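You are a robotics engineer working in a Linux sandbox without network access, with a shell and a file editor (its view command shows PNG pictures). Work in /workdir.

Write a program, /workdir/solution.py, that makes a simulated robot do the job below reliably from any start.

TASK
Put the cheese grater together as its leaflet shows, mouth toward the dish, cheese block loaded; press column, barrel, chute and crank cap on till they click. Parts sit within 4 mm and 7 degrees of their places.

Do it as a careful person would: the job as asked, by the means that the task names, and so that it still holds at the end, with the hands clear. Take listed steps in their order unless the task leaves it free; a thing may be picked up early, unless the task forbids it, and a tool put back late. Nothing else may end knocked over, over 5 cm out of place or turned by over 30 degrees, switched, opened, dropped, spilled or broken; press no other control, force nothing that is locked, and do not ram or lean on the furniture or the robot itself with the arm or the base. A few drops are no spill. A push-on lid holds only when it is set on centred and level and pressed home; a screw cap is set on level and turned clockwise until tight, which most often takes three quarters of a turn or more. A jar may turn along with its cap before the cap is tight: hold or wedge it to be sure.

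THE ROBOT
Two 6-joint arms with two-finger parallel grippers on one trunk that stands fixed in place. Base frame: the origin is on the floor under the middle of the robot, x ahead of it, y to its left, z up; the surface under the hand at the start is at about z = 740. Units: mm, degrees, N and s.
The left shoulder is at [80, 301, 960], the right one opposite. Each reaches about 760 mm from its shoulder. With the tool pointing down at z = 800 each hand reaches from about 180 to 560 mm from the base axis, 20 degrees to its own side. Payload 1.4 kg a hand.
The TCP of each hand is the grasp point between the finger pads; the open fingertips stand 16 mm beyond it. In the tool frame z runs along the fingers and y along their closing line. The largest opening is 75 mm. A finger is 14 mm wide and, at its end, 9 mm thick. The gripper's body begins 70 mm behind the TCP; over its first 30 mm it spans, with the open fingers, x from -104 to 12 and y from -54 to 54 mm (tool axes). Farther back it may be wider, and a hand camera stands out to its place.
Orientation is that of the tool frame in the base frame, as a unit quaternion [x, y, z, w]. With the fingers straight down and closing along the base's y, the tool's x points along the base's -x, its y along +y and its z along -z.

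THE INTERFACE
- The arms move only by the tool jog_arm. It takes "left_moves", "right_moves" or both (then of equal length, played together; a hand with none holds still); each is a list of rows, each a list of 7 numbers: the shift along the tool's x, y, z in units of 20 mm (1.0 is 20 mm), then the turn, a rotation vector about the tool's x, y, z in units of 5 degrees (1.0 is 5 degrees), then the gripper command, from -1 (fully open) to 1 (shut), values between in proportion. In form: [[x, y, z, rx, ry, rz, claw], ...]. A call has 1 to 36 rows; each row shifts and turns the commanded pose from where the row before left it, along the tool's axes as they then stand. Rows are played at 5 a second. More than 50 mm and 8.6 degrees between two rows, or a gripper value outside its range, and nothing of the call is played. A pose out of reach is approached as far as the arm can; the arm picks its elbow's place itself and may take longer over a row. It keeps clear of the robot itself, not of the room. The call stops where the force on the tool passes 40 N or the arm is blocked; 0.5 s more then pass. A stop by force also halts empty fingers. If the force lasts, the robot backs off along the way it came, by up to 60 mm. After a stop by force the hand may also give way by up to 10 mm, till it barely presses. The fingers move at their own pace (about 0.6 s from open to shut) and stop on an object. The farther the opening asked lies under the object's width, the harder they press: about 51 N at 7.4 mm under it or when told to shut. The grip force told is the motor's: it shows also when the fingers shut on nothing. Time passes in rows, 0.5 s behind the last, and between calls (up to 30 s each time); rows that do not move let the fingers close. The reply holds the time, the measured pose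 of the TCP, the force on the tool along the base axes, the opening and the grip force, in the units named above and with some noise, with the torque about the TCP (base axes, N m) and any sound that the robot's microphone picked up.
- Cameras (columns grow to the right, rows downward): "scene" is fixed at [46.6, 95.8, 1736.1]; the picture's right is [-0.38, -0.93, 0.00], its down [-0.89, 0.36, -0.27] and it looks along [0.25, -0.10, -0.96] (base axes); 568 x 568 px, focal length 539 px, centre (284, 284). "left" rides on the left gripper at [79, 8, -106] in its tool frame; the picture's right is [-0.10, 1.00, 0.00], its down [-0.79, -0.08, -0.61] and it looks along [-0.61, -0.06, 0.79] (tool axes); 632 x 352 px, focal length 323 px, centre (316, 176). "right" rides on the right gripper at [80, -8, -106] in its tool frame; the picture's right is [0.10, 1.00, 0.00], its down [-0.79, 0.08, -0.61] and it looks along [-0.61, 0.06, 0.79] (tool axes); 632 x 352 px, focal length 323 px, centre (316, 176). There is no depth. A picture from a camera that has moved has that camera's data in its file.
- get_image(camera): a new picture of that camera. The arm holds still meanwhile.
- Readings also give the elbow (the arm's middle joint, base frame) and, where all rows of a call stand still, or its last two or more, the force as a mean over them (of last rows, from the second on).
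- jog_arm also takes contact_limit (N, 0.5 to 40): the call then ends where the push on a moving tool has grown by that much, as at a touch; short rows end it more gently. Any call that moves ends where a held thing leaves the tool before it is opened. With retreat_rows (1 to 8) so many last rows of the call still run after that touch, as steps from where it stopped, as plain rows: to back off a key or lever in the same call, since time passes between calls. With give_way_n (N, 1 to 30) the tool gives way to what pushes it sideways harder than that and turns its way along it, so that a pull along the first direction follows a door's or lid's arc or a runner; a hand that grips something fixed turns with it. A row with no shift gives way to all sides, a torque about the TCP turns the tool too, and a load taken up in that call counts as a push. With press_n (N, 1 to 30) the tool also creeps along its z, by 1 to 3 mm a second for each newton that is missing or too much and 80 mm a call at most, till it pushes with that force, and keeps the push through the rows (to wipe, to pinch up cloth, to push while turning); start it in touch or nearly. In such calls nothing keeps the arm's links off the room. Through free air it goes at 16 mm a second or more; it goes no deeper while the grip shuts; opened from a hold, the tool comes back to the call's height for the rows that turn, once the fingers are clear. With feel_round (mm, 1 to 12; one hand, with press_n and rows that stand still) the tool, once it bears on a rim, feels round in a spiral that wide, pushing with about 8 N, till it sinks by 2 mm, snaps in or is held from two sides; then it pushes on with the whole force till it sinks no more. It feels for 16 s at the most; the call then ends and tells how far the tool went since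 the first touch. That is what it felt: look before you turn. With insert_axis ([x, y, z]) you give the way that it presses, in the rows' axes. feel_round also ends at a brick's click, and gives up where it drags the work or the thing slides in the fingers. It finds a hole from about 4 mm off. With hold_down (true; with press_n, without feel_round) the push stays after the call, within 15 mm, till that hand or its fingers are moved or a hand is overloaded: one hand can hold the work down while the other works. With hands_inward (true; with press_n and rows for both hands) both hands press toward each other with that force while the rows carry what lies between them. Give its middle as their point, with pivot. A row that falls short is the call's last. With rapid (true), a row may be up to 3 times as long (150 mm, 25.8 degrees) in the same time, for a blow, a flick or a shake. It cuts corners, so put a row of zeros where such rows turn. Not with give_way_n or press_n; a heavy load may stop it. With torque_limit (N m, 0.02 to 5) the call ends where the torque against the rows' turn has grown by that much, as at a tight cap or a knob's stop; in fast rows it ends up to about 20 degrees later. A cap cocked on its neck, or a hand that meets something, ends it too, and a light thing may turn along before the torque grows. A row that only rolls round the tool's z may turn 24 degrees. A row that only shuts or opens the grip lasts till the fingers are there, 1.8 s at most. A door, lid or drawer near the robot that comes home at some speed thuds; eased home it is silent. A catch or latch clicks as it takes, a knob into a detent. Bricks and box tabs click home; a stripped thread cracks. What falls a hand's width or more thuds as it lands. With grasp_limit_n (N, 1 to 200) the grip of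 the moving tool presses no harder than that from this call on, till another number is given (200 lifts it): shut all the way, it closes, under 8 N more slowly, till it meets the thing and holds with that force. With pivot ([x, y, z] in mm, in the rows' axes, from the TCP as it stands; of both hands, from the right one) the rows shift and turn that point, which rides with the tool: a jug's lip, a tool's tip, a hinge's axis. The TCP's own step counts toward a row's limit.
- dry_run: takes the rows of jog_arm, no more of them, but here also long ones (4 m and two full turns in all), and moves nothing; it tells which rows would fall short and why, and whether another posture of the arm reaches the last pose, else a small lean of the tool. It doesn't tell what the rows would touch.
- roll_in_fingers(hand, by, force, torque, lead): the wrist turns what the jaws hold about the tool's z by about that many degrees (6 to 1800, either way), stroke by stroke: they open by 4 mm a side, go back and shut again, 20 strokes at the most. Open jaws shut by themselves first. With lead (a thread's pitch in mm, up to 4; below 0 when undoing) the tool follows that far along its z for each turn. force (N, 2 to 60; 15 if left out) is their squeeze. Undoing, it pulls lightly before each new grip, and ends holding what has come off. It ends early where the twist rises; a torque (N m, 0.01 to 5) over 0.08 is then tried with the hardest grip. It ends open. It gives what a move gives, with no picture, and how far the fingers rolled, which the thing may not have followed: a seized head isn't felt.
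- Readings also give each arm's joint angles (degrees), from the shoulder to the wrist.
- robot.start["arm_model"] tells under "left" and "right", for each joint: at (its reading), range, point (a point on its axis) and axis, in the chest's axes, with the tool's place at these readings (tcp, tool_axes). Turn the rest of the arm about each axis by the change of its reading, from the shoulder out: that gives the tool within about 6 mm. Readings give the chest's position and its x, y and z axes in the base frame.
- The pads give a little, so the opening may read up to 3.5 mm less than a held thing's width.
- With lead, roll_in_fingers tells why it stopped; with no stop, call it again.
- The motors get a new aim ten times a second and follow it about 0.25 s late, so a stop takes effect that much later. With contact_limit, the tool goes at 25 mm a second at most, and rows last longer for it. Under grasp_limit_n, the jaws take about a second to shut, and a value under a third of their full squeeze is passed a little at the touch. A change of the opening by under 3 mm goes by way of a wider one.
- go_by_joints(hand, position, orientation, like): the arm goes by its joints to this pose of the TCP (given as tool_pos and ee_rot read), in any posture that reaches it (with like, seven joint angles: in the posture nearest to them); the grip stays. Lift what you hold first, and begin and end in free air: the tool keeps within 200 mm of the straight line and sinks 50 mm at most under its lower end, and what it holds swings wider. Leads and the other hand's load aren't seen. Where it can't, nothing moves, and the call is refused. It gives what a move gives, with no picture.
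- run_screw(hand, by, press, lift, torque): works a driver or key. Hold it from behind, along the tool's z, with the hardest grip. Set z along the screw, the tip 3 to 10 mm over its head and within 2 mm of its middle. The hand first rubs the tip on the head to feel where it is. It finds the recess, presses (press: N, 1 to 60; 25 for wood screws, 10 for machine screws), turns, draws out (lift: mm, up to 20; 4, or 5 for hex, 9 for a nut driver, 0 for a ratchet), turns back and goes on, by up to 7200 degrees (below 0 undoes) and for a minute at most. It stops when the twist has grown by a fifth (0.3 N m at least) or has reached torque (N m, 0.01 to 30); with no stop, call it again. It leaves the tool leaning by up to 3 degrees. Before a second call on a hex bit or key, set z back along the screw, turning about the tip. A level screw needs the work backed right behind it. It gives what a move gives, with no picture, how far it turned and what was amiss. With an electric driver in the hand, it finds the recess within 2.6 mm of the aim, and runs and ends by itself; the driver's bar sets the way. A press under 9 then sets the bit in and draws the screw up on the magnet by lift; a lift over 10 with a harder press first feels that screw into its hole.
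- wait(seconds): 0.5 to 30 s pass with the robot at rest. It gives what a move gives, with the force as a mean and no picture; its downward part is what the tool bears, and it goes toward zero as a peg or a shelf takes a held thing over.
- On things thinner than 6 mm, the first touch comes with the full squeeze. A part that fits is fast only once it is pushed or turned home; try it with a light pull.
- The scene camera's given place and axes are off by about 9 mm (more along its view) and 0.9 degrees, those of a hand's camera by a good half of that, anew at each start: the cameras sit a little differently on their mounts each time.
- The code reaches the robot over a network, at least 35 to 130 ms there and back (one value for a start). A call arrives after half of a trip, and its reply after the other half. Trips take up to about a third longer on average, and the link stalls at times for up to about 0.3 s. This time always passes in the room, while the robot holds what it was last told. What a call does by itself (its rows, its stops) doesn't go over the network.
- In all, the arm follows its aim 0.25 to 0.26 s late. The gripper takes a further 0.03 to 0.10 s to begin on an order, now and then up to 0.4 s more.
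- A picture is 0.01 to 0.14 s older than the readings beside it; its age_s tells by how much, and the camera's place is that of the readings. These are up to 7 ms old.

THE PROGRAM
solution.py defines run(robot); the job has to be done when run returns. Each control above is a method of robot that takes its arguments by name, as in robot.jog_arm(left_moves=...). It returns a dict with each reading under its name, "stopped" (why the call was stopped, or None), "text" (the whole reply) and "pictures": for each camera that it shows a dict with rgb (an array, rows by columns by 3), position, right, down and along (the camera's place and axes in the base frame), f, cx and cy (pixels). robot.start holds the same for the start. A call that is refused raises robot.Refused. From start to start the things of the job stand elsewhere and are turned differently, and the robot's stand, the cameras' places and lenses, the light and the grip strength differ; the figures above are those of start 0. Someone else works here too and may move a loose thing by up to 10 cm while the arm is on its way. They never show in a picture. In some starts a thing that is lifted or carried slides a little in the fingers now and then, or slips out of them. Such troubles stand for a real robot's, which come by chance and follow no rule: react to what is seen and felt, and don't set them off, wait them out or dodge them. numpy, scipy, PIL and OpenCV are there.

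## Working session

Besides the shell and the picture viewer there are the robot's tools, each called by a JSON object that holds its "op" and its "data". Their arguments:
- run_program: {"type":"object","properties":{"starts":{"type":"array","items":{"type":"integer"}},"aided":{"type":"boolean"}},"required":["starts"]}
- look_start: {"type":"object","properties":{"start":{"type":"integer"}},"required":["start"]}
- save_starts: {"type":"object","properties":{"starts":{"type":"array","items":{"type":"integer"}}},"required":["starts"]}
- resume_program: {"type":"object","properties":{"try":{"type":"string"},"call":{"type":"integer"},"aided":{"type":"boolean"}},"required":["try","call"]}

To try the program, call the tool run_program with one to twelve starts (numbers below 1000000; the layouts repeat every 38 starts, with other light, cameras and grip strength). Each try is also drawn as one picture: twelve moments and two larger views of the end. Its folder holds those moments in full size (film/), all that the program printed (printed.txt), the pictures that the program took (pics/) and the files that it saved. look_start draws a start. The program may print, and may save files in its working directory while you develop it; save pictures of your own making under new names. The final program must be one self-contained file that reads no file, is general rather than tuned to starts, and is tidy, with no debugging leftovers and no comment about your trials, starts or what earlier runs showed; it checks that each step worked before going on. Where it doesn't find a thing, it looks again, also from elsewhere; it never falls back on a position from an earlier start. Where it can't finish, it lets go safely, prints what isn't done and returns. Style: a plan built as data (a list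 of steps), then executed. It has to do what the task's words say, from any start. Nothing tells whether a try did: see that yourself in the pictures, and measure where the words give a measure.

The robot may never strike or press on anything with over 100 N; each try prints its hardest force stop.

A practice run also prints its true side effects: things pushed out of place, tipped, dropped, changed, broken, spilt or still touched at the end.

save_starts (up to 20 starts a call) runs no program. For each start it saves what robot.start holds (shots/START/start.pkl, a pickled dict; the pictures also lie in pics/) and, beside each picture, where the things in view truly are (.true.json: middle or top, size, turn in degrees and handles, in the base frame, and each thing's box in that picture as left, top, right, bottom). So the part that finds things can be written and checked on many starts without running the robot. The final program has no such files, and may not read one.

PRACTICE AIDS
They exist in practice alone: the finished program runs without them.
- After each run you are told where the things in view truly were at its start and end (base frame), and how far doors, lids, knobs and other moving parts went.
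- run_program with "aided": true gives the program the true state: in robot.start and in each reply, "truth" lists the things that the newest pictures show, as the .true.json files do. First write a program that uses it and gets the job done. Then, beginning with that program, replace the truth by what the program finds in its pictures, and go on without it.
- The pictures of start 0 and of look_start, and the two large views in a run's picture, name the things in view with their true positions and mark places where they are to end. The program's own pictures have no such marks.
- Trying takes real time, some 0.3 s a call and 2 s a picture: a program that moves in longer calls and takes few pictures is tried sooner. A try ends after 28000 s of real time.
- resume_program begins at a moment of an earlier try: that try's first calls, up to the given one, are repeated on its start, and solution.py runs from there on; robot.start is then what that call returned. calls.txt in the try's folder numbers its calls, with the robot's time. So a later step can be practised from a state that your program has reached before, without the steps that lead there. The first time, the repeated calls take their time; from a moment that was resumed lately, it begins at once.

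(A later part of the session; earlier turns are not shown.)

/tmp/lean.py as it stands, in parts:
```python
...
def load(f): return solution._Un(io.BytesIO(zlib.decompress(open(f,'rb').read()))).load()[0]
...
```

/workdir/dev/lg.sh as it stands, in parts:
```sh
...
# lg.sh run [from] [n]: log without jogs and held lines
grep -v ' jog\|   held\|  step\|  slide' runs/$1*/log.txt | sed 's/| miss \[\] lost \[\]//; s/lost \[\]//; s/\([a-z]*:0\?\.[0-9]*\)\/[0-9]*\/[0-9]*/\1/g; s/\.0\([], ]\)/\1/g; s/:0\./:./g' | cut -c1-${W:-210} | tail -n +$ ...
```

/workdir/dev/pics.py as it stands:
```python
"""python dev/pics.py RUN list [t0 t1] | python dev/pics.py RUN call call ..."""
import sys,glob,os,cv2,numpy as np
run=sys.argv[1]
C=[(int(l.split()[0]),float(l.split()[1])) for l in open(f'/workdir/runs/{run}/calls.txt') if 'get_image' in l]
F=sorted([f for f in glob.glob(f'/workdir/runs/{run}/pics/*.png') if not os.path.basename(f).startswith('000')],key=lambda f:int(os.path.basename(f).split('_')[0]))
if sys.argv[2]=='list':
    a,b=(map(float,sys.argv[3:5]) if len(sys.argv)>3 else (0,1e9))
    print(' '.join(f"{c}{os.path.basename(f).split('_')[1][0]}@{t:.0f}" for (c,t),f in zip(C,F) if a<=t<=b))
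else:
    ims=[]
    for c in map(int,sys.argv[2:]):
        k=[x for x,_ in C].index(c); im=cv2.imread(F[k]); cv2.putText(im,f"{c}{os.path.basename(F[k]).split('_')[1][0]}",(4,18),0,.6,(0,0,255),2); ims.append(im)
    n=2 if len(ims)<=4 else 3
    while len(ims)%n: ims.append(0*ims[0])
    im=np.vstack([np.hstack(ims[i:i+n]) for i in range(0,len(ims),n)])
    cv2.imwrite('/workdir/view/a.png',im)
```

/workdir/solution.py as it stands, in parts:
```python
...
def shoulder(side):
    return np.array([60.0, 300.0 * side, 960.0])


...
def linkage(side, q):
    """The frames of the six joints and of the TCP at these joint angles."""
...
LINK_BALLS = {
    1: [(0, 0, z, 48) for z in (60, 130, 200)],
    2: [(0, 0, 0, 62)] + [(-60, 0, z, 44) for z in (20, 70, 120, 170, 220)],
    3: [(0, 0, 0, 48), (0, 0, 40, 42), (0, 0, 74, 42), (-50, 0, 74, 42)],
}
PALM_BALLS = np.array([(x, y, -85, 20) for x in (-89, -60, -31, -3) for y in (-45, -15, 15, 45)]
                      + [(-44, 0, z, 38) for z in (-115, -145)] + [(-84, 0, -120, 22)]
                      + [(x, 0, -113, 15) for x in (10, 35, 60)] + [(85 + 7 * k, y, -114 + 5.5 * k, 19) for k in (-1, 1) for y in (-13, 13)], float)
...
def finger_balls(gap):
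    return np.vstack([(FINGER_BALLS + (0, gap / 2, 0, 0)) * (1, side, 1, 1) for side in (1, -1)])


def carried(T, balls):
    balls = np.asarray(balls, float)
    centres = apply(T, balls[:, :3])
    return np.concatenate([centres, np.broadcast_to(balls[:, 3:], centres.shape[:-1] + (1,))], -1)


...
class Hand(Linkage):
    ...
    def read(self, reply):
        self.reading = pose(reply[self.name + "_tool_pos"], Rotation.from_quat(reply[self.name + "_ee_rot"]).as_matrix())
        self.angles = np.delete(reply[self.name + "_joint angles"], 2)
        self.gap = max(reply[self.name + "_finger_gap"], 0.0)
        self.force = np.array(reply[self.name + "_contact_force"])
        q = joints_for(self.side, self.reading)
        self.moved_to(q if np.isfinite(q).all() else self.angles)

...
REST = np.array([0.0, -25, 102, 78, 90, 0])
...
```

```bash
cd /workdir && cat src/g_space.py; sed -n 1,175p src/i_driver.py
```

```text
# ---------------------------------------------------------------- free space
# The arm and the hand are sets of balls (x, y, z, radius).

OPEN = 75.0
LINK_BALLS = {
    1: [(0, 0, z, 48) for z in (60, 130, 200)],
    2: [(0, 0, 0, 62)] + [(-60, 0, z, 44) for z in (20, 70, 120, 170, 220)],
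    3: [(0, 0, 0, 48), (0, 0, 40, 42), (0, 0, 74, 42), (-50, 0, 74, 42)],
}
PALM_BALLS = np.array([(x, y, -85, 20) for x in (-89, -60, -31, -3) for y in (-45, -15, 15, 45)]
                      + [(-44, 0, z, 38) for z in (-115, -145)] + [(-84, 0, -120, 22)]
                      + [(x, 0, -113, 15) for x in (10, 35, 60)] + [(85 + 7 * k, y, -114 + 5.5 * k, 19) for k in (-1, 1) for y in (-13, 13)], float)


def block_balls(end, far, thickness):
    """Balls that fill a block of a finger from its end back, and small ones along the edges of that end."""
    big, small = thickness / 2, thickness / 6
    inside = np.linspace(7.5 - big, far + big, int((7.5 - far) / big / 1.4) + 1)
    along = np.linspace(7.5 - small, far + small, int((7.5 - far) / 13) + 2)
    return ([(x, big, end - big, big) for x in inside] + [(x, thickness - small, end - small, small) for x in along]
            + [(far + small, y, end - small, small) for y in (small + 1, big)])


FINGER_BALLS = np.array([(x, 4.5, 11.5, 4.5) for x in (3, -3)] + [(x, 4.5, -7, 4.5) for x in (3, -7, -17, -27)]
                        + [(3, 4.5, z, 4.5) for z in range(-15, -60, -9)]
                        + block_balls(5.7, -32, 9) + block_balls(-12.6, -52, 18) + block_balls(-32.5, -82, 24.5)
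                        + [(x, 12, -60, 12) for x in np.linspace(-4.5, -94, 6)])


def finger_balls(gap):
    return np.vstack([(FINGER_BALLS + (0, gap / 2, 0, 0)) * (1, side, 1, 1) for side in (1, -1)])


def carried(T, balls):
    balls = np.asarray(balls, float)
    centres = apply(T, balls[:, :3])
    return np.concatenate([centres, np.broadcast_to(balls[:, 3:], centres.shape[:-1] + (1,))], -1)


def arm_balls(frames, extra):
    """The balls of the links, of the palm and of what else rides with the tool."""
    links = [carried(frames[link], balls) for link, balls in LINK_BALLS.items()]
    return np.concatenate(links + [carried(frames[-1], np.vstack([PALM_BALLS, extra]))], -2)


class Room:
    """The table and what stands round it. Until they are seen, the wall and the leaflet are taken to be near."""

    def __init__(self):
        self.wall, self.leaflet, self.mill = 420.0, 580.0, -180.0
        self.borders = {BLUE: np.zeros((0, 3)), PALE: np.zeros((0, 3))}

    def study(self, view, camera, things):
        """Measures where the table's wood meets the blue wall and the white leaflet, leaving out these things."""
        colours = np.where(view.blocked | view.silhouette(view.screens + things), -1, view.colours.astype(int))
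        wood = cv2.morphologyEx(np.uint8(colours == WOOD), cv2.MORPH_OPEN, np.ones((9, 9)))
        if camera[2, 3] < TABLE + 250:
            return
        for colour in self.borders:
            _, labels, sizes, _ = cv2.connectedComponentsWithStats(np.uint8(colours == colour))
            large = np.uint8((sizes[labels, cv2.CC_STAT_AREA] > 5000) & (labels > 0))
            points = on_level(view, camera, np.argwhere(wood & grown(large, 5))[:, ::-1], TABLE)
            x, y, _ = points.T
            chosen = (y > 350) & (x > 250) & (x < 700) if colour == BLUE else (x > 540) & (y > -130) & (y < 400)
            self.borders[colour] = np.vstack([self.borders[colour], points[chosen]])
        if self.seen(BLUE):
            self.wall = np.median(self.borders[BLUE][:, 1])
        if self.seen(PALE):
            self.leaflet = np.percentile(self.borders[PALE][:, 0], 30)

    def seen(self, colour):
        return len(self.borders[colour]) > (300 if colour == BLUE else 600)

    def distance(self, points):
        x, y, z = np.moveaxis(points, -1, 0)
        ramp = (self.leaflet - x) * 0.89 + (z - TABLE) * 0.45
        return np.min([self.wall - 6 - y, np.maximum(ramp - 6, z - TABLE - 275), np.maximum(y - self.mill, z - TABLE - 105),
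                       np.maximum(x - 172, z - 880), np.hypot(x, y) - 70], 0)


class Space:
    """Tells how far sets of balls keep from the room, from some parts and from other balls; `shaky` shapes get a wider berth."""

    def __init__(self, room, placed, balls=None, shaky=()):
        self.room, self.balls, self.shaky = room, balls, shaky
        self.placed = [(shape, inv(there), apply(there, shape.middle)) for shape, there in placed]
        self.top = max((apply(there, shape.corners)[:, 2].max() for shape, there in placed), default=TABLE)

    def clearance(self, balls, enough=20.0, table=True):
        flat = balls.reshape(-1, 4)
        centres, (x, y, z, radii) = flat[:, :3], flat.T.copy()
        gaps = np.minimum(self.room.distance(centres), z - TABLE if table else np.inf) - radii
        low = np.flatnonzero(z - radii < self.top + enough)
        x, y, z, reach = x[low], y[low], z[low], radii[low] + enough
        for shape, into, (a, b, c) in self.placed:
            near = low[(x - a) ** 2 + (y - b) ** 2 + (z - c) ** 2 < (1.25 * shape.radius + reach) ** 2]
            gap = shape.distance(apply(into, centres[near])) - radii[near]
            gaps[near] = np.minimum(gaps[near], gap - np.clip(0.75 * gap, 0, 3.5 * (shape in self.shaky)))
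        if self.balls is not None:
            big = self.balls[self.balls[:, 3] > 7]
            gaps = np.minimum(gaps, (cdist(big[:, :3], centres) - big[:, 3:]).min(0) - radii - 12)
        return np.minimum(gaps.reshape(balls.shape[:-1]).min(-1), enough)


def joint_line(a, b, degrees):
    return np.linspace(a, b, int(np.abs((b - a) * (1.5, 1.5, 1.2, 0.8, 0.6, 0.5)).max() / degrees) + 2)


def find_route(clearance, start, goal, rng, margin):
    """Joint angles to pass through, found by growing a tree from either end; `clearance` gives a row of distances for each.

    The way keeps `margin` mm from everything, except near its ends."""
    ends = clearance(np.array([start, goal]))

    def free(a, b):
        line = joint_line(a, b, 1.5)
        wanted = [end - 2 + 2.5 * np.abs(line - q).max(1)[:, None] for end, q in zip(ends, (start, goal))]
        return np.all(clearance(line) > np.minimum(np.min(wanted, 0), margin))

    trees, route = [[[start]], [[goal]]], [start, goal] if free(start, goal) else None
    for attempt in range(900):
        if route:
            break
        aim = start + (goal - start) * rng.uniform(-0.1, 1.1) + rng.normal(size=6) * (10 + attempt / 15) * (0.6, 1, 1, 1, 1, 1)
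        aim = np.clip(aim - (0, 10, 0, 0, 0, 0), LOWEST + (5, 5, 30, 5, 15, 5), HIGHEST - (5, 5, 5, 5, 15, 5))
        reached = []
        for tree in trees:
            branch = min(tree, key=lambda branch: norm(branch[-1] - aim))
            near = branch[-1] + (aim - branch[-1]) * min(1, 12 / norm(aim - branch[-1]))
            if free(branch[-1], near):
                reached += [branch + [aim]] * int(free(near, aim))
                tree.append(branch + [aim if reached and reached[-1][0] is branch[0] else near])
        if len(reached) == 2:
            route = reached[0] + reached[1][-2::-1]
    if route is None:
        return None
    route = [q for a, b in zip(route, route[1:]) for q in np.linspace(a, b, 5)[:-1]] + [goal]
    for _ in range(60):
        i, j = sorted(rng.integers(len(route), size=2))
        if j > i + 1 and free(route[i], route[j]):
            del route[i + 1:j]
    return route
# ---------------------------------------------------------------- moving the arms

class Hand(Linkage):
    """One arm. Each joint trails its aim by `lag` degrees: by its friction, and by what it pushes.

    `haven` is a pose in free air to which the hand can go straight back."""

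    FRICTION = np.array([0.08, 0.16, 0.15, 0.6, 0.55, 0.5])
    STIFFNESS = np.array([6, 6, 6, 0.45, 0.45, 0.45])

    def __init__(self, belief, name, start):
        super().__init__(belief, SIDES[name])
        self.name, self.claw, self.lag = name, -1.0, np.zeros(6)
        self.held, self.move, self.grip = None, None, 0.0
        self.read(start)
        self.haven = self.world()
        picture = start["pictures"][name]
        given = pose(picture["position"], Rotation.from_matrix(np.c_[picture["right"], picture["down"], picture["along"]]).as_matrix())
        self.camera = Body(belief)
        self.camera.put(self, inv(self.reading) @ given, spread(3, 3, 7, 0.3, 0.3, 0.3))

    def read(self, reply):
        self.reading = pose(reply[self.name + "_tool_pos"], Rotation.from_quat(reply[self.name + "_ee_rot"]).as_matrix())
        self.angles = np.delete(reply[self.name + "_joint angles"], 2)
        self.gap = max(reply[self.name + "_finger_gap"], 0.0)
        self.force = np.array(reply[self.name + "_contact_force"])
        q = joints_for(self.side, self.reading)
        self.moved_to(q if np.isfinite(q).all() else self.angles)

    def notice_loss(self):
        """Gives up what it held if the fingers have shut on nothing; tells whether they have."""
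        lost = self.held is not None and self.gap < 2
        if lost:
            self.held.lose(toppled=True)
            self.held = None
        return lost

    def load_balls(self):
        """The balls of the fingers and of what they hold."""
        load = [carried(self.held.local, self.held.shape.balls)] if self.held else []
        return np.vstack([finger_balls(self.gap), *load])

    def balls(self):
        return arm_balls(self.frames, self.load_balls())

    def idle_lag(self, turns=0.0):
        return np.clip(self.lag + turns, -self.FRICTION, self.FRICTION)

    def hang_free(self, travelled):
        """Takes it that the tool touches nothing. The aims scatter from move to move, so a short one tells only a share."""
        self.lag += min(0.3 + travelled / 22, 1) * (self.idle_lag() - self.lag)

    def turns_for(self, target, point, force=np.zeros(3)):
        """How the aims must change for a point of the tool to reach its place in a true pose, and to push there.

        A wrist joint is not turned back for a trifle: the big joints make up for it."""
        here = apply(self.world(), point)
        levers = np.array([np.cross(T[:3, :3] @ axis, here - T[:3, 3]) for T, axis in zip(self.frames, joint_axes(self.side))]).T
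        turns = self.joints_at(target) - self.joints_at(self.world())
        if not np.isfinite(turns).all():
            raise Setback(f"the {self.name} hand does not reach there")
        turns[3:] *= ((turns * self.lag > 0) | (np.abs(turns) > 0.5))[3:]
        miss = apply(target, point) - apply(self.frames_at(self.q + turns)[-1], point)
        turns[:3] += np.linalg.lstsq(np.radians(levers[:, :3]), miss, rcond=0.06)[0]
        turns += force @ levers / 1000 / self.STIFFNESS
        return np.where(np.abs(turns) > 0.02, turns + self.FRICTION * np.sign(turns), self.idle_lag()) - self.lag


@dataclass
class Track:
    """A hand's straight way to a true pose of its TCP. `point` of the tool is kept on it, and pushes with `push`.

    `backing` is the track of another hand that holds against the push; the aim lies `bias` beside the track."""
    hand: Hand
    end: np.ndarray
    way: np.ndarray
    point: np.ndarray
    backing: "Track" = None
    push: float = 0.0
    idle: float = 2.5
    bias: np.ndarray = (0, 0, 0)

    def at(self, short):
        return pose(-short * self.way) @ self.end

    def miss(self):
        return apply(self.end, self.point) - apply(self.hand.world(), self.point)

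    def short(self):
        return self.miss() @ self.way

    def aside(self):
        return self.miss() - self.short() * self.way

    def yield_sideways(self):
        """Moves the track over to where the point is."""
        self.end = pose(-self.aside()) @ self.end

    def resistance(self):
        return max(-self.hand.force @ self.way - self.idle, 0)

    def yielded(self):
        return max(self.backing.left(), 0) if self.backing else 0

    def gap(self):
        """How far there is to go, with what the backing has yielded."""
        return self.short() + self.yielded()

    def left(self):
        """How far there truly is to go, allowing also for the arm's bending."""
        return self.gap() + BENDING * self.resistance()

    def turns(self, short):
        return self.hand.turns_for(pose(self.bias) @ self.at(short), self.point, self.push * self.way)


class Driver:
    """Plays paths on the robot and keeps the readings up to date."""

    ROW = np.array([20.0, 20, 20, 5, 5, 5])

    def __init__(self, robot, belief):
        self.robot, self.clicks, self.pops = robot, 0, 0
        self.hands = [Hand(belief, name, robot.start) for name in SIDES]

    def other(self, hand):
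        return self.hands[hand is self.hands[0]]

    def listen(self, reply):
        """Counts the joints that have snapped shut, and those that have popped open."""
        heard = " ".join(line for line in reply["text"].splitlines() if line.startswith("heard"))
        self.clicks, self.pops = self.clicks + heard.count("snap"), self.pops + heard.count("pop")

    def jog(self, paths, still=1, **options):
        """Takes the aims of each hand's joints through a list of changes, and then stands still for some rows."""
        rows, angles = {}, {hand: hand.angles for hand in paths}
        for hand, path in paths.items():
            poses = linkage(hand.side, hand.q + hand.lag + np.vstack([np.zeros(6), *path]))[-1]
            steps = [to_step(step) for step in inv(poses[:-1]) @ poses[1:]] + [np.zeros(6)] * still
            rows[hand.name + "_moves"] = [[*map(float, step / self.ROW), hand.claw] for step in steps]
        for first in range(0, len(steps), 36):
            try:
                reply = self.robot.jog_arm(**{name: moves[first:first + 36] for name, moves in rows.items()}, **options)
            except self.robot.Refused as refusal:
                raise Setback(f"a move was refused: {refusal}") from refusal
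            for hand in self.hands:
                hand.read(reply)
            self.listen(reply)
            LOG("jog", self, rows, options, reply)  # dev
            if reply["stopped"]:
                for hand in paths:
                    hand.lag = np.zeros(6)
                if any(len(path) or hand.held for hand, path in paths.items()):
                    raise Setback(f"a move was stopped: {reply['stopped']}")
        for hand, path in paths.items():
            hand.lag = hand.lag + (path[-1] if len(path) else 0) - (hand.angles - angles[hand])

    def nudge(self, turns):
        """Changes the aims of each hand's joints in a straight line."""
        count = max(int(np.abs(turn * (1.5, 1.5, 1.3, 0.8, 0.7, 0.5)).max() / 2.5) for turn in turns.values()) + 1
        self.jog({hand: np.outer(np.arange(1, count + 1) / count, turn) for hand, turn in turns.items()})

    def set_gap(self, hand, gap, **options):
        claw = float(np.clip(1 - 2 * gap / OPEN, -1, 1))
        if claw != hand.claw:
            hand.claw = claw
            self.jog({hand: []}, still=3, **options)

    def follow(self, hand, route):
        """Goes through joint angles in free air, easing in and out."""
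        line = np.vstack([joint_line(a, b, 0.3) for a, b in zip(route, route[1:])])
        readings = linkage(hand.side, line)[-1]
        distances, angles = apart(readings[:-1], readings[1:])
        along = np.r_[0, np.cumsum(np.maximum(distances / (26 if hand.held else 36), angles / 6.5))]
        rows, at = [line[0]], 0.0
```

```bash
cd /workdir && sed -n 175,290p src/i_driver.py; sed -n 60,132p src/a_geometry.py; grep -n 'def CHECKPOINT' -A14 dev/devlog.py; ls dev
```

```text
        rows, at = [line[0]], 0.0
        while at < along[-1]:
            at += min(1, 0.35 + 0.5 * at, 0.2 + 0.4 * (along[-1] - at))
            rows.append(line[min(np.searchsorted(along, at), len(along) - 1)])
        hand.lag = hand.idle_lag()
        try:
            self.jog({hand: np.array(rows[1:] or rows) - line[0]})
        finally:
            hand.haven = hand.world()
        for turns in np.diff(rows, axis=0):
            hand.lag = hand.idle_lag(turns)

    def step_to(self, hand, target, point=np.zeros(3)):
        """One short move through free air to a true pose of the TCP."""
        way = target[:3, 3] - hand.world()[:3, 3]
        self.nudge({hand: hand.turns_for(target, point)})
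        LOG("step", self, hand, target, point)  # dev
        if norm(hand.force) > 13 and hand.force @ unit(way) < -8 and (target - hand.world())[:3, 3] @ unit(way) > 1.5:
            self.relax(hand)
            raise Setback(f"the {hand.name} hand met something")
        hand.hang_free(norm(way))

    def creep(self, hand, target, pace, point=np.zeros(3)):
        """Goes straight to a true pose in short moves, each of which makes up for the last one's error."""
        start = hand.world()
        step = to_step(inv(start) @ target)
        count = int(max(norm(step[:3]) / pace, norm(step[3:]) / 6)) + 1
        for k in range(1, count + 1):
            self.step_to(hand, start @ from_step(step * k / count), point)

    def line_up(self, track, short, within, pace):
        """Comes to a place on a track, with the track's point this near to the line."""
        self.creep(track.hand, track.at(short), pace, track.point)
        track.idle += min(track.resistance(), 6)
        for tries in range(8):
            misses = norm(track.aside()), 0.5 * abs(track.short() - short), 0.5 * apart(track.hand.world(), track.end)[1]
            if max(misses) < within * (1 + 0.1 * tries):
                break
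            self.step_to(track.hand, track.at(short), track.point)

    def slide(self, track, short, newtons, pace):
        """Goes on along a track till it is this short of the end, a joint is heard, or this force gets it no farther."""
        heard, stalls = self.clicks + self.pops, 0
        for _ in range(80):
            before = track.gap()
            if track.left() < short + 0.3 or self.clicks + self.pops > heard or stalls > 1 or track.resistance() > newtons + 2:
                break
            step = np.clip(track.left() - short, 0.8, pace)
            self.nudge({track.hand: track.turns(track.short() - step)})
            LOG("slide", self, track)  # dev
            if before - track.gap() > 0.45 * step:
                track.push, stalls = max(track.push - 1, 0), 0
            else:
                stalls += track.push >= newtons - 2
                track.push = min(1.15 * track.push + 1.5, newtons - 2)

    def feel_round(self, track, short, reach, twist):
        """Slides in a spiral over a rim, twisting to and fro, till the track goes on to this depth; tells whether it did."""
        hand, centre, yielded = track.hand, apply(track.end, track.point), track.yielded()
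        end, rim, first, drag, pops = track.end, track.gap(), unit(np.cross(track.way, (0.6, 0.5, 0.6))), 1.0, self.pops
        for k in range(int(np.pi * reach ** 2)):
            if track.left() < short or self.pops > pops:
                break
            radius, reached = np.sqrt((k + 1) / np.pi), min(track.gap(), rim)
            aside = radius * turning(360 * radius * track.way) @ first
            track.end = pose(centre + aside) @ spin(track.way, twist * np.sin(1.1 * k)) @ pose(-centre) @ end
            wanted = track.aside()
            self.nudge({hand: hand.turns_for(track.at(reached - yielded - 0.7), track.point, 1.5 * track.way + drag * unit(wanted))})
            drag = np.clip(drag + 1.5 * track.aside() @ wanted / (wanted @ wanted + 0.2) - 0.2, 0, 3.5)
            LOG("feel", self, track, aside, drag)  # dev
            if reached - track.gap() > 0.9:
                track.yield_sideways()
                self.slide(track, short - 1.5, 4, 1.5)
        track.yield_sideways()
        return track.left() < short

    def squeeze(self, track, newtons):
        """Pushes harder and harder till a joint is heard or the end is well passed. The backing keeps its place, and pushes no harder."""
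        backing, heard, excess = track.backing, self.clicks + self.pops, 0.0
        for side in (track, backing):
            side.yield_sideways()
            side.bias = np.zeros(3)
        for push in np.arange(2, newtons, 1.5):
            if self.clicks + self.pops > heard or track.left() < -5 or max(norm(hand.force) for hand in self.hands) > 29:
                break
            excess = np.clip(excess + 0.4 * (backing.resistance() - track.resistance() - 5), 0, 0.5 * push)
            track.push, backing.push = push, push - excess
            for side in (track, backing):
                side.bias = np.clip(side.bias + 0.5 * side.aside(), (-4, -4, -1), (4, 4, 1))
            self.nudge({track.hand: track.turns(track.short() - 0.5), backing.hand: backing.turns(-BENDING * backing.push)})
            LOG("slide", self, track)  # dev
            LOG("slide", self, backing)  # dev

    def pulls_free(self, track):
        """Whether a light pull takes a hand well back along its track."""
        back = Track(track.hand, track.at(track.short() + 12), -track.way, track.point)
        self.slide(back, 0, 4, 2)
        LOG("pull", self, round(back.short(), 1))  # dev
        free = back.short() < 3
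        self.relax(track.hand)
        return free

    def relax(self, *hands):
        """Takes the push off."""
        for share in (0.5, 0.7, 1, 1, 1):
            if all(np.all(np.abs(hand.lag) < hand.FRICTION + 0.08) for hand in hands):
                break
            self.nudge({hand: -share * hand.lag for hand in hands})

    def picture(self, hand):
        self.jog({hand: []})
        reply = self.robot.get_image(camera=hand.name)
        self.listen(reply)
        if "heard" in reply["text"]: LOG("heard in picture", self, reply["text"][-100:])  # dev
        picture = reply["pictures"][hand.name]
        return View(picture["rgb"], picture["f"], (picture["cx"] - 0.5, picture["cy"] - 0.5))
    A[:3, 3:] = np.radians(np.cross(p, R.T).T)
    return A


def standing(x, y, yaw):
    return shift(x, y, TABLE) @ spin(Z, yaw)


def yaw_of(T):
    return np.degrees(np.arctan2(T[..., 1, 0], T[..., 0, 0]))


def lean_of(T):
    return np.degrees(np.arccos(np.clip(T[..., 2, 2], -1, 1)))


def spokes(count):
    return apply(spin(Z, np.arange(count) * 360 / count), X)


def grid(*axes):
    return np.stack(np.meshgrid(*axes, indexing="ij"), -1).reshape(-1, len(axes))


# ---------------------------------------------------------------- the arms' linkage

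SIDES = {"left": 1, "right": -1}
LOWEST = np.array([-148.0, -88, 2, -88, 2, -118])
HIGHEST = np.array([173.0, 118, 175, 88, 178, 118])
UPPER_ARM, FOREARM, WRIST, HAND = np.array([[0, 0, 264], [-60, 0, 245], [0, 0, 74], [44, 0, 166.3]])


def shoulder(side):
    return np.array([60.0, 300.0 * side, 960.0])


def joint_axes(side):
    return np.array([-side * Z, Y, Y, Y, -side * X, -side * Z])


def linkage(side, q):
    """The frames of the six joints and of the TCP at these joint angles."""
    T, frames = HERE, []
    angles = np.moveaxis(q - np.array([0, 0, 0, 0, 90, 0]), -1, 0)
    for link, axis, angle in zip((shoulder(side), 20 * X, UPPER_ARM, FOREARM, WRIST, 0 * X), joint_axes(side), angles):
        T = T @ pose(link, turning(np.multiply.outer(angle, axis)))
        frames.append(T)
    return frames + [T @ pose(HAND)]


def joints_for(side, T):
    """The joint angles that put the TCP at T; not a number where it is out of reach."""
    wrist = apply(T, -HAND) - shoulder(side)
    swing = np.arctan2(wrist[..., 1], wrist[..., 0])
    M = turning(np.multiply.outer(-np.degrees(swing), Z)) @ T[..., :3, :3]
    lean = np.arcsin(np.clip(-M[..., 1, 2], -1, 1))
    pitch = (np.arctan2(M[..., 0, 2], M[..., 2, 2]) + 1) % (2 * np.pi) - 1
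    roll = np.arctan2(M[..., 1, 0], M[..., 1, 1])
    out = norm(wrist[..., :2], axis=-1) - 20 - WRIST[2] * np.sin(pitch)
    up = wrist[..., 2] - WRIST[2] * np.cos(pitch)
    a, b = norm(UPPER_ARM), norm(FOREARM)
    cosine = (out ** 2 + up ** 2 - a * a - b * b) / (2 * a * b)
    bend = np.arccos(np.where(np.abs(cosine) < 1, cosine, np.nan))
    lift = np.arctan2(out, up) - np.arctan2(b * np.sin(bend), a + b * cosine)
    elbow = bend - np.arctan2(FOREARM[0], FOREARM[2])
    angles = [-side * swing, lift, elbow, pitch - lift - elbow, np.pi / 2 - side * lean, -side * roll]
    return np.degrees(np.stack(angles, -1))


def leeway(q):
    """Degrees left to the nearest joint stop, or to an arm that is stretched or a wrist that is lined up."""
    room = np.minimum(q - LOWEST - [0, 0, 24, 0, 8, 0], HIGHEST - q - [0, 0, 0, 0, 8, 0])
    return np.nan_to_num(room.min(-1), nan=-99)
84:def CHECKPOINT(c,tag):
85-    b=io.BytesIO(); _Pk(b).dump((c,_S['calls'])); open(f"ck_{_S['calls']:04d}.bin",'wb').write(zlib.compress(b.getvalue())); P('STEP',tag,*(['ROOM',round(c.room.wall),round(c.room.leaflet),round(c.room.mill),[len(b) for b in c.room.borders.values()]] if 'dish' in tag or 'end'==tag else []),f'clicks {c.clicks}-{c.pops}/{len(c.snapped)}')
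86-def RESTORE(robot,blob):
87-    c,_S['calls']=_Un(io.BytesIO(zlib.decompress(base64.b64decode(blob)))).load(); c.robot=robot; sh=catalogue()
88-    for n,p in c.parts.items(): p.shape=sh[n]; p.rests[0]=HERE; p.over=shift(z=2*p.shape.middle[2])@spin(X,180); p.colours,p.shades,p.mark,p.period,p.support=LOOKS[n]; p.lay_at=getattr(p,"lay_at",HERE); p.lead=getattr(p,"lead",0)
89-    PATCH(c,robot); c.scene.shapes=sh; c.grasps={n:Grasps(n,sh[n]) for n in GRIPS}
90-    return c
91-def PATCH(c,robot): c.waiting=[]; c.pops_before=getattr(c,"pops_before",None) or {p:0 for p in c.parts.values()}
allfake.sh
an1.py
an2.py
an3.py
an4.py
an5.py
arm0.py
armfit.py
armfit2.py
ba.py
ba5.pkl
ba5b.pkl
base.py
cams5.pkl
capcrop.py
col.py
det.py
devlog.py
ed.py
ekf.py
ekf_pic.pkl
ekf_read.pkl
endtest.py
endwhy.py
exp1.py
exp2.py
exp3.py
fake.py
fing.pkl
fing.py
fit1.py
kin.py
kin0.py
lg.sh
lib0.py
lint.py
m_settle.py
main.py
mksab.sh
models0.py
mont.py
montage.py
o1.txt
o2.txt
old
p.out
pic.py
picks.py
pics.py
pl.py
plot.py
probe_collect.py
probe_f.py
prof.py
rests.py
rows1.pkl
rows5.pkl
sab.py
sab2.py
sheet.py
siting.py
sm.sh
sq.py
t.py
t2.py
topple.py
why.py
why2.py
```

```bash
cd /workdir && export OMP_NUM_THREADS=1 OPENBLAS_NUM_THREADS=1 && cat > /tmp/self.py <<'E'
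import sys,runpy,numpy as np
g=runpy.run_path('/workdir/solution.py'); globals().update(g)
ck=open('/workdir/runs/040_start316/ck_0371.bin','rb').read()
import base64,zlib,io
c,_=g['_Un'](io.BytesIO(zlib.decompress(ck))).load()
h=c.hands[0]; print(h.q.round(1), h.reading.round(2))
def selfgap(side,q,gap=75):
    fr=linkage(side,q)
    palm=carried(fr[-1],np.vstack([PALM_BALLS,finger_balls(gap)]))
    own=np.vstack([carried(fr[1],LINK_BALLS[1]),[(*shoulder(side)+(20,0,0),50),(*shoulder(side)-(0,0,50),50)]])
    d=cdist(own[:,:3],palm[:,:3])-own[:,3:]-palm[:,3]
    i,j=np.unravel_index(d.argmin(),d.shape)
    return d.min().round(1),own[i].round(),palm[j].round(),j
print(selfgap(1,h.q)); print(selfgap(1,REST))
np.set_printoptions(suppress=True,linewidth=150)
for f in h.frames: print(f[:3,3].round())
E
python /tmp/self.py; grep -h 'passed its limit' runs/03*/printed.txt runs/040*/printed.txt | cut -c1-140 | head -20; grep -l 'passed its limit' runs/03*/printed.txt runs/040*/printed.txt; ls runs/040_start316/pics | sed -n 1,5p; python dev/pics.py 040_start316 list 470 500
```

```text
[ -5.9 -31.9 136.4  59.5  90.   14.2] [[ -0.9  -0.3   0.3 218.2]
 [ -0.3   0.9   0.  305.5]
 [ -0.3  -0.1  -1.  938.3]
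 [  0.    0.    0.    1. ]]
(np.float64(-11.6), array([  48.,  299., 1011.,   48.]), array([ 101.,  283., 1017.,   19.]), np.int64(25))
(np.float64(50.3), array([  25.,  300., 1078.,   48.]), array([ 126.,  287., 1136.,   19.]), np.int64(24))
[ 46. 303. 960.]
[ 66. 305. 961.]
[ -76.  291. 1183.]
[ 175.  316. 1183.]
[ 200.  319. 1113.]
[ 200.  319. 1113.]
[215. 313. 942.]
setback: a move was stopped: stopped in row 8 (left hand): the force on the tool passed its limit at 59 N (the readings are from after the s
runs/040_start316/printed.txt
000_left.json
000_left.png
000_right.json
000_right.png
000_scene.json
363r@472 366r@477 369r@481 374l@492 377l@496 380l@499
```

```bash
cd /workdir && for s in 314 317 324 325 328; do echo "== $s"; grep -n 'SETBACK\|STRAIGHTEN\|heard.*pop\|STEP' runs/040_start$s/log.txt | sed 's/ *jog.*heard/ heard/' | cut -c1-170 | grep -v 'STEP find\|dish\|column in\|barrel in' | head -32; done; grep -h STRAIGHTEN runs/040_*/log.txt | cut -c1-150
```

```text
== 314
437:[268 352s] STEP put the drum in its place clicks 2-0/2
688:[415 535s] STEP put the crank in its place clicks 2-0/2
735:[444 595s] SETBACK sees_held < inspect < pick < fetch < fit < attempt :: <run_path>.Setback: the crank slipped from the fingers
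739:[445 596s] SETBACK jog < follow < look_at < find_parts < attempt :: <run_path>.Setback: a move was stopped: stopped in row 1 (left hand): the held thing left the tool
747:[451 604s] STEP put the crank in its place clicks 2-0/2
1047:[630 868s] STEP put the cap in its place clicks 2-0/2
1273:[743 1013s]    text: heard: pop
1288:[748 1018s] SETBACK complete < fit < attempt :: <run_path>.Setback: the cap did not click
1337:[778 1064s] SETBACK seize < press_again < fit < attempt :: <run_path>.Setback: the barrel is not seen where it was
1368:[796 1085s]    text: heard: pop
1495:[860 1150s] STEP put the cap in its place clicks 4-2/2
1507:[871 1166s] STEP put the drum in its place clicks 4-2/2
1559:[904 1209s] STEP put the cap in its place clicks 4-2/2
1573:[917 1229s] STEP put the crank in its place clicks 4-2/2
1755:[1027 1369s] STEP put the cap in its place clicks 4-2/2
2072:[1199 1578s] STEP put the chute in its place clicks 5-2/3
2170:[1254 1648s] STRAIGHTEN 2.3422292954805335 truth@1236 [391.0, 50.0, 857.0] yaw -92.0 tilt 2 z [813.0, 901.0]
2215:[1276 1670s] STEP put the cheese in its place clicks 6-2/4
2314:[1334 1749s] STEP put the pusher in its place clicks 6-2/4
2456:[1411 1839s] STEP take the hands away clicks 6-2/4
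2458:[1412 1843s] STEP end ROOM 473 711 -316 [7809, 31745] clicks 6-2/4
== 317
401:[240 302s] STEP put the drum in its place clicks 2-0/2
659:[392 492s] STEP put the crank in its place clicks 2-0/2
733:[437 559s] SETBACK step_to < creep < line_up < attempt :: <run_path>.Setback: the left hand met something
734:[437 559s] SETBACK set_down < sd2 < fetch < fit < attempt :: <run_path>.Setback: something is in the way of the crank
798:[476 605s] STEP put the crank in its place clicks 2-0/2
1096:[656 833s] STEP put the cap in its place clicks 2-0/2
1338:[786 991s] STEP put the chute in its place clicks 3-0/3
1448:[849 1073s]    text: heard: pop
1453:[851 1075s] SETBACK check_joints < engage < fit < attempt :: <run_path>.Setback: a joint of the grater has popped open
1553:[906 1137s] STEP put the chute in its place clicks 4-1/3
1670:[970 1214s] STEP put the cheese in its place clicks 5-1/4
1768:[1025 1282s] STEP put the pusher in its place clicks 5-1/4
1890:[1092 1358s] STEP take the hands away clicks 5-1/4
1892:[1093 1363s] STEP end ROOM 473 645 -318 [3435, 12869] clicks 5-1/4
== 324
522:[310 404s] STEP put the drum in its place clicks 2-0/2
583:[348 464s] SETBACK inspect < pick < fetch < fit < attempt :: <run_path>.Setback: the drum has slid in the fingers
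630:[376 499s] STEP put the drum in its place clicks 2-0/2
973:[598 804s] STEP put the crank in its place clicks 2-0/2
1280:[775 1052s] STEP put the cap in its place clicks 2-0/2
1430:[853 1151s] STEP put the chute in its place clicks 3-0/3
1514:[903 1223s]    text: heard: pop
1521:[907 1227s] SETBACK check_joints < engage < fit < attempt :: <run_path>.Setback: a joint of the grater has popped open
1631:[967 1298s] STEP put the chute in its place clicks 4-1/3
1739:[1027 1380s] STEP put the cheese in its place clicks 5-1/4
1912:[1128 1503s] STEP put the pusher in its place clicks 5-1/4
2024:[1191 1585s] STEP take the hands away clicks 5-1/4
2026:[1192 1588s] STEP end ROOM 480 673 -309 [11233, 25925] clicks 5-1/4
== 325
313:[196 264s] SETBACK step_to < creep < line_up < attempt :: <run_path>.Setback: the left hand met something
314:[196 264s] SETBACK set_down < sd2 < fetch < fit < attempt :: <run_path>.Setback: something is in the way of the barrel
519:[314 416s] STEP put the drum in its place clicks 2-0/2
788:[471 624s] STEP put the crank in its place clicks 2-0/2
996:[593 788s] STEP put the cap in its place clicks 2-0/2
1447:[830 1054s] SETBACK engage < fit < attempt :: <run_path>.Setback: the cap did not go in
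1489:[855 1092s] STEP put the cap in its place clicks 2-0/2
1506:[871 1121s] STEP put the crank in its place clicks 2-0/2
1666:[968 1252s] STEP put the cap in its place clicks 2-0/2
1820:[1053 1365s] STEP put the chute in its place clicks 3-0/3
1949:[1124 1452s] STRAIGHTEN 1.4790662826200378 truth@1090 [388.0, 76.0, 857.0] yaw 101.0 tilt 2 z [812.0, 901.0]
2002:[1150 1479s] STEP put the cheese in its place clicks 4-0/4
2102:[1207 1558s] STEP put the pusher in its place clicks 4-0/4
2202:[1263 1629s] STEP take the hands away clicks 4-0/4
2204:[1264 1632s] STEP end ROOM 413 670 -375 [8383, 21142] clicks 4-0/4
== 328
393:[240 330s] STEP put the drum in its place clicks 2-0/2
810:[492 698s] STEP put the crank in its place clicks 2-0/2
1097:[660 955s] STEP put the cap in its place clicks 2-0/2
1251:[732 1053s]    text: heard: pop
1262:[735 1056s] SETBACK complete < fit < attempt :: <run_path>.Setback: the cap did not click
1382:[804 1149s] STEP put the cap in its place clicks 3-1/2
1394:[815 1164s] STEP put the drum in its place clicks 3-1/2
1445:[848 1210s] STEP put the cap in its place clicks 3-1/2
1459:[861 1227s] STEP put the crank in its place clicks 3-1/2
1618:[958 1362s] STEP put the cap in its place clicks 3-1/2
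1792:[1051 1491s] STEP put the chute in its place clicks 4-1/3
1929:[1126 1584s] STEP put the cheese in its place clicks 5-1/4
2015:[1176 1656s] STEP put the pusher in its place clicks 5-1/4
2023:[1181 1668s] SETBACK seize < pick < fetch < fit < attempt :: <run_path>.Setback: the pusher is not seen where it was
2034:[1190 1682s] STEP put the pusher in its place clicks 5-1/4
2137:[1248 1753s] STEP take the hands away clicks 5-1/4
2139:[1249 1756s] STEP end ROOM 484 626 -309 [7950, 47250] clicks 5-1/4
[1254 1648s] STRAIGHTEN 2.3422292954805335 truth@1236 [391.0, 50.0, 857.0] yaw -92.0 tilt 2 z [813.0, 901.0]
[744 1020s] STRAIGHTEN 2.299772631261334 truth@733 [387.0, 169.0, 857.0] yaw 85.0 tilt 2 z [813.0, 901.0]
[1124 1452s] STRAIGHTEN 1.4790662826200378 truth@1090 [388.0, 76.0, 857.0] yaw 101.0 tilt 2 z [812.0, 901.0]
```

```bash
cd /workdir && cat src/h_grasps.py; cat dev/ed.py; sed -n 1,60p src/k_planner.py
```

```text
# ---------------------------------------------------------------- grasps

HOVER = 55.0
STEEP = (0, 15, 23, 30, 37, 44, 50)


@dataclass
class Grip:
    """Fingers round `point`, closing along `across`, with the point `depth` beyond the TCP; `flat` if on flat faces.

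    The hand may be tilted from the part's upright about the closing line, either way, by each of `tilts`."""
    point: tuple
    across: np.ndarray
    width: float
    depth: float = 0.0
    cost: float = 0.0
    flat: bool = True
    tilts: tuple = (*range(0, 181, 15), 22, 37, 52)


GRIPS = {
    "foot": [Grip((45, 0, 25), axis, 22, 12, tilts=(0, 15, 30)) for axis in (X, Y)],
    "dish": [*(Grip(tuple(31.4 * out + 24 * Z), 0.957 * out - 0.29 * Z, 4, 10, flat=False) for out in spokes(12)),
             Grip((0, 0, 8), Y, 60, 10, 8, False)],
    "column": [Grip((0, 0, z), axis, 34, 0, cost) for axis in (X, Y) for z, cost in ((38, 0), (22, 2))],
    "barrel": [Grip((4, 0, 52), Y, 59, flat=False), Grip((4, 0, 80), Y, 33.8, 11, 6), Grip((0, 0, 48), X, 64, 26, 8)],
    "drum": [Grip((0, 0, z), axis, width, depth, 0, False, (10, 30, 42, 54, 60, 90, 105, 120, 135, 150))
             for axis in (X, Y) for z, width, depth in ((52, 50, 0), (5, 54.4, 8))]
            + [Grip((0, 0, 52), out, 50, 0, 3, False, (10, 30, 50, 90, 120)) for out in spokes(16)[[1, 2, 3, 5, 6, 7]]]
            + [Grip((0, 0, 5), out, 54.4, 8, 9, False, (75, 110, 145)) for out in spokes(16)[[1, 2, 3, 5, 6, 7]]],
    "flange": [Grip((0, 0, -9), Y, 47, 9)],
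    "top": [Grip((0, 0, 3.5), out, 0, 16, tilts=(0, 20, 40, 55)) for out in spokes(12)[:6]],
    "crank": [Grip((-25.2, 0, 7.5), Y, 22, 12), Grip((-25.2, 0, 10.6), Y, 22, 12, 1, tilts=(30,)), Grip((6, 0, 3), Y, 16.2, 11, 6),
              Grip((26.2, 0, 27), X, 20, 10, 8, False), *(Grip((26.2, 0, 27), out, 20, 10, 8, False, STEEP) for out in spokes(16)[1:8])],
    "cap": [*(Grip((0, 0, z), out, 20.2, 12, cost, False, tilts) for out in spokes(20)[:10] for z, cost, tilts in ((8.5, 0, STEEP), (10.6, 2, (30,)))),
            Grip((0, 0, 6.5), Y, 20.2, 12, 4, False), Grip((0, 0, 7.35), Z, 14.7, 10, 6)],
    "chute": [Grip((0, 0, z), axis, width, depth, depth) for z, depth in ((28, 0), (10, 8)) for axis, width in ((Y, 40.8), (X, 47))],
    "cheese": [Grip((0, 0, z), axis, width, 10) for z in (6, 30) for axis, width in ((Y, 23.8), (X, 29.8))],
    "pusher": [Grip((0, 0, 54), Y, 37.6, 4), Grip((0, 0, 54), X, 43.6, 4), Grip((0, 0, 28), Y, 26.2, 8), Grip((0, 0, 28), X, 31.6, 8)],
}


class Grasps:
    """Every way of holding one part: the tool's poses in the part's frame, and which can take it `standing` on the table."""

    def __init__(self, name, shape):
        rows = []
        for grip in GRIPS[name]:
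            for across in (grip.across, -grip.across):
                down = unit(across * across[2] - Z) if abs(across[2]) < 1 else X
                frame = pose(grip.point, np.c_[np.cross(across, down), across, down])
                for tilt in np.unique(np.outer((1, -1), grip.tilts) % 360):
                    rows.append((frame @ spin(Y, tilt) @ shift(z=-grip.depth), grip.width, grip.cost, grip.flat))
        poses, widths, costs, flats = map(np.array, zip(*rows))
        gaps = np.minimum(widths + {"dish": 20, "top": 0}.get(name, 14), OPEN)
        opened, shut = (np.array([finger_balls(gap) for gap in openings]) for openings in (gaps, widths))
        fits = (shape.distance(apply(poses, PALM_BALLS[:, :3])) > PALM_BALLS[:, 3]).all(1)
        if name == "dish":
            x, y, z = np.moveaxis(apply(poses, opened[..., :3]), -1, 0)
            astride = (np.hypot(np.hypot(x, y) - 34.5, z - 33) > opened[..., 3] + 5).all(1) & (poses[:, 2, 2] < -0.7)
            fits &= np.where(widths < 10, astride, poses[:, 2, 2] > 0.55)
        else:
            fits &= (shape.distance(apply(poses, shut[..., :3])) > shut[..., 3] - 1).all(1)
        self.poses, self.widths, self.gaps, self.costs, self.flats = (values[fits] for values in (poses, widths, gaps, costs, flats))
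        self.fingers = np.hstack([opened, shut])[fits]
        self.balls = np.hstack([self.fingers, np.broadcast_to(PALM_BALLS, (len(self.fingers), *PALM_BALLS.shape))]).swapaxes(1, 2)
        self.standing = self.heights(self.poses[None])[0] > 0.5

    def heights(self, tools):
        """How high the lowest point of the hand is, for sets of one pose for each grasp."""
        return (tools[..., 2, :3].swapaxes(0, 1) @ self.balls[:, :3] - self.balls[:, 3:]).min(-1).T + tools[..., 2, 3]

    def shun(self, grasp):
        """Makes a grasp, and those much like it, a poorer choice."""
        distances, angles = apart(self.poses, grasp)
        self.costs = self.costs + 6 * ((distances < 6) & (angles < 10))

    def rate(self, hand, space, places, away):
        """How well the hand can hold the part at each of its places with each grasp, and come and go along `away`."""
        if len(places) > 20:
            return np.vstack([self.rate(hand, space, places[k:k + 20], away) for k in range(0, len(places), 20)])
        tools = places[:, None] @ self.poses
        scores = np.full(tools.shape[:2], -np.inf)
        at, grasp = np.nonzero(self.heights(tools) > TABLE)
        if len(at):
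            tools = tools[at, grasp]
            joints = hand.joints_at(np.stack([tools, pose(away) @ tools, tools @ shift(z=-HOVER)]))
            ease = leeway(joints).min(0)
            at, grasp, tools, joints, ease = at[ease > 4], grasp[ease > 4], tools[ease > 4], joints[:, ease > 4], ease[ease > 4]
        if len(at):
            fingers = self.fingers[grasp]
            tips = space.clearance(np.concatenate([apply(tools, fingers[..., :3]), fingers[..., 3:]], -1), 6)
            midway = carried(np.stack([pose(away / 2) @ tools, tools @ shift(z=-HOVER / 2)]), PALM_BALLS)
            body = np.vstack([space.clearance(arm_balls(hand.frames_at(joints), np.zeros((0, 4)))), space.clearance(midway)]).min(0)
            score = np.minimum(ease, 18) + tips + 0.7 * np.minimum(body, 18) - self.costs[grasp]
            score += 3 * np.minimum(body - 4, 0) + 8 * np.minimum(tips - 1, 0) + 0.08 * np.minimum(joints[0, :, 2] - 70, 0)
            scores[at, grasp] = np.where((tips > 0) & (body > -5), score, -np.inf)
        return scores
def sub(f,a,b,n=1):
    f='/workdir/'+(f if '/' in f else 'src/'+f+'.py'); s=open(f).read(); assert s.count(a)==n,(f,a,s.count(a))
    open(f,'w').write(s.replace(a,b))
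def between(f,a,b,new):
    f='/workdir/'+(f if '/' in f else 'src/'+f+'.py'); s=open(f).read(); assert s.count(a)==1,(f,a,s.count(a)); i=s.index(a); j=s.index(b,i+1) if b else len(s)
    open(f,'w').write(s[:i]+new+s[j:])
# ---------------------------------------------------------------- choosing hands, grasps and stops

LIFT, STOP_COST = 45 * Z, 7.0
YAWS = spin(Z, np.arange(0, 360, 20))


@dataclass
class Move:
    """One carry: which hand takes the part by which of its grasps, and to which goal or first to which stop on the table.

    `tools` are the poses in which a hand will take or leave the part on its whole way; `balked` is whether a stop was blocked."""
    hand: Hand
    grasps: Grasps
    index: int
    score: float
    goal: int = None
    stop: np.ndarray = None
    origin: np.ndarray = None
    tools: np.ndarray = None
    balked: bool = False

    def __post_init__(self):
        self.grasp, self.width, self.gap = (values[self.index] for values in (self.grasps.poses, self.grasps.widths, self.grasps.gaps))


def dragging(start, ends, shares):
    """The poses at these shares of a straight drag over the table, to each of these ends."""
    ends, shares = inv(start) @ ends, np.array(shares)
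    return start @ pose(ends[..., None, :3, 3] * shares[:, None]) @ spin(Z, yaw_of(ends)[..., None] * shares)


def assembled(stand):
    """The poses of the parts of the finished grater, in their order."""
    built = {"foot": stand}
    for seat in SEATS:
        built[seat.part] = built[seat.base] @ seat.at
    return built


class Planner(Cell):
    def __init__(self, robot):
        super().__init__(robot)
        self.grasps = {name: Grasps(name, self.scene.shapes[name]) for name in GRIPS}
        self.restlessness, self.waiting = 0.0, []

    def spots(self, part, radius, shunned=None):
        """Spots on the table that are well apart from each other, and by this radius from the other things and some balls."""
        (near, right), (far, left) = self.span
        spots = grid(np.arange(near + max(radius - 25, 0), far + 1, 12), np.arange(right, left + 1, 12), [TABLE + 8])
        space = self.space([part])
        space.balls = shunned
        balls = np.c_[spots, np.full(len(spots), radius)][:, None] + np.outer((0, 2 * part.shape.middle[2] - 20), (0, 0, 1, 0))
        room = space.clearance(balls, 30, table=False)
        room -= 0.01 * norm(spots[:, :2] - (400, 60), axis=1)
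        while room.max() > 3:
            spot = spots[room.argmax()]
            room[norm(spots - spot, axis=1) < 42] = 0
            yield standing(*spot[:2], 0)

    def stops(self, part, shunned=None):
```

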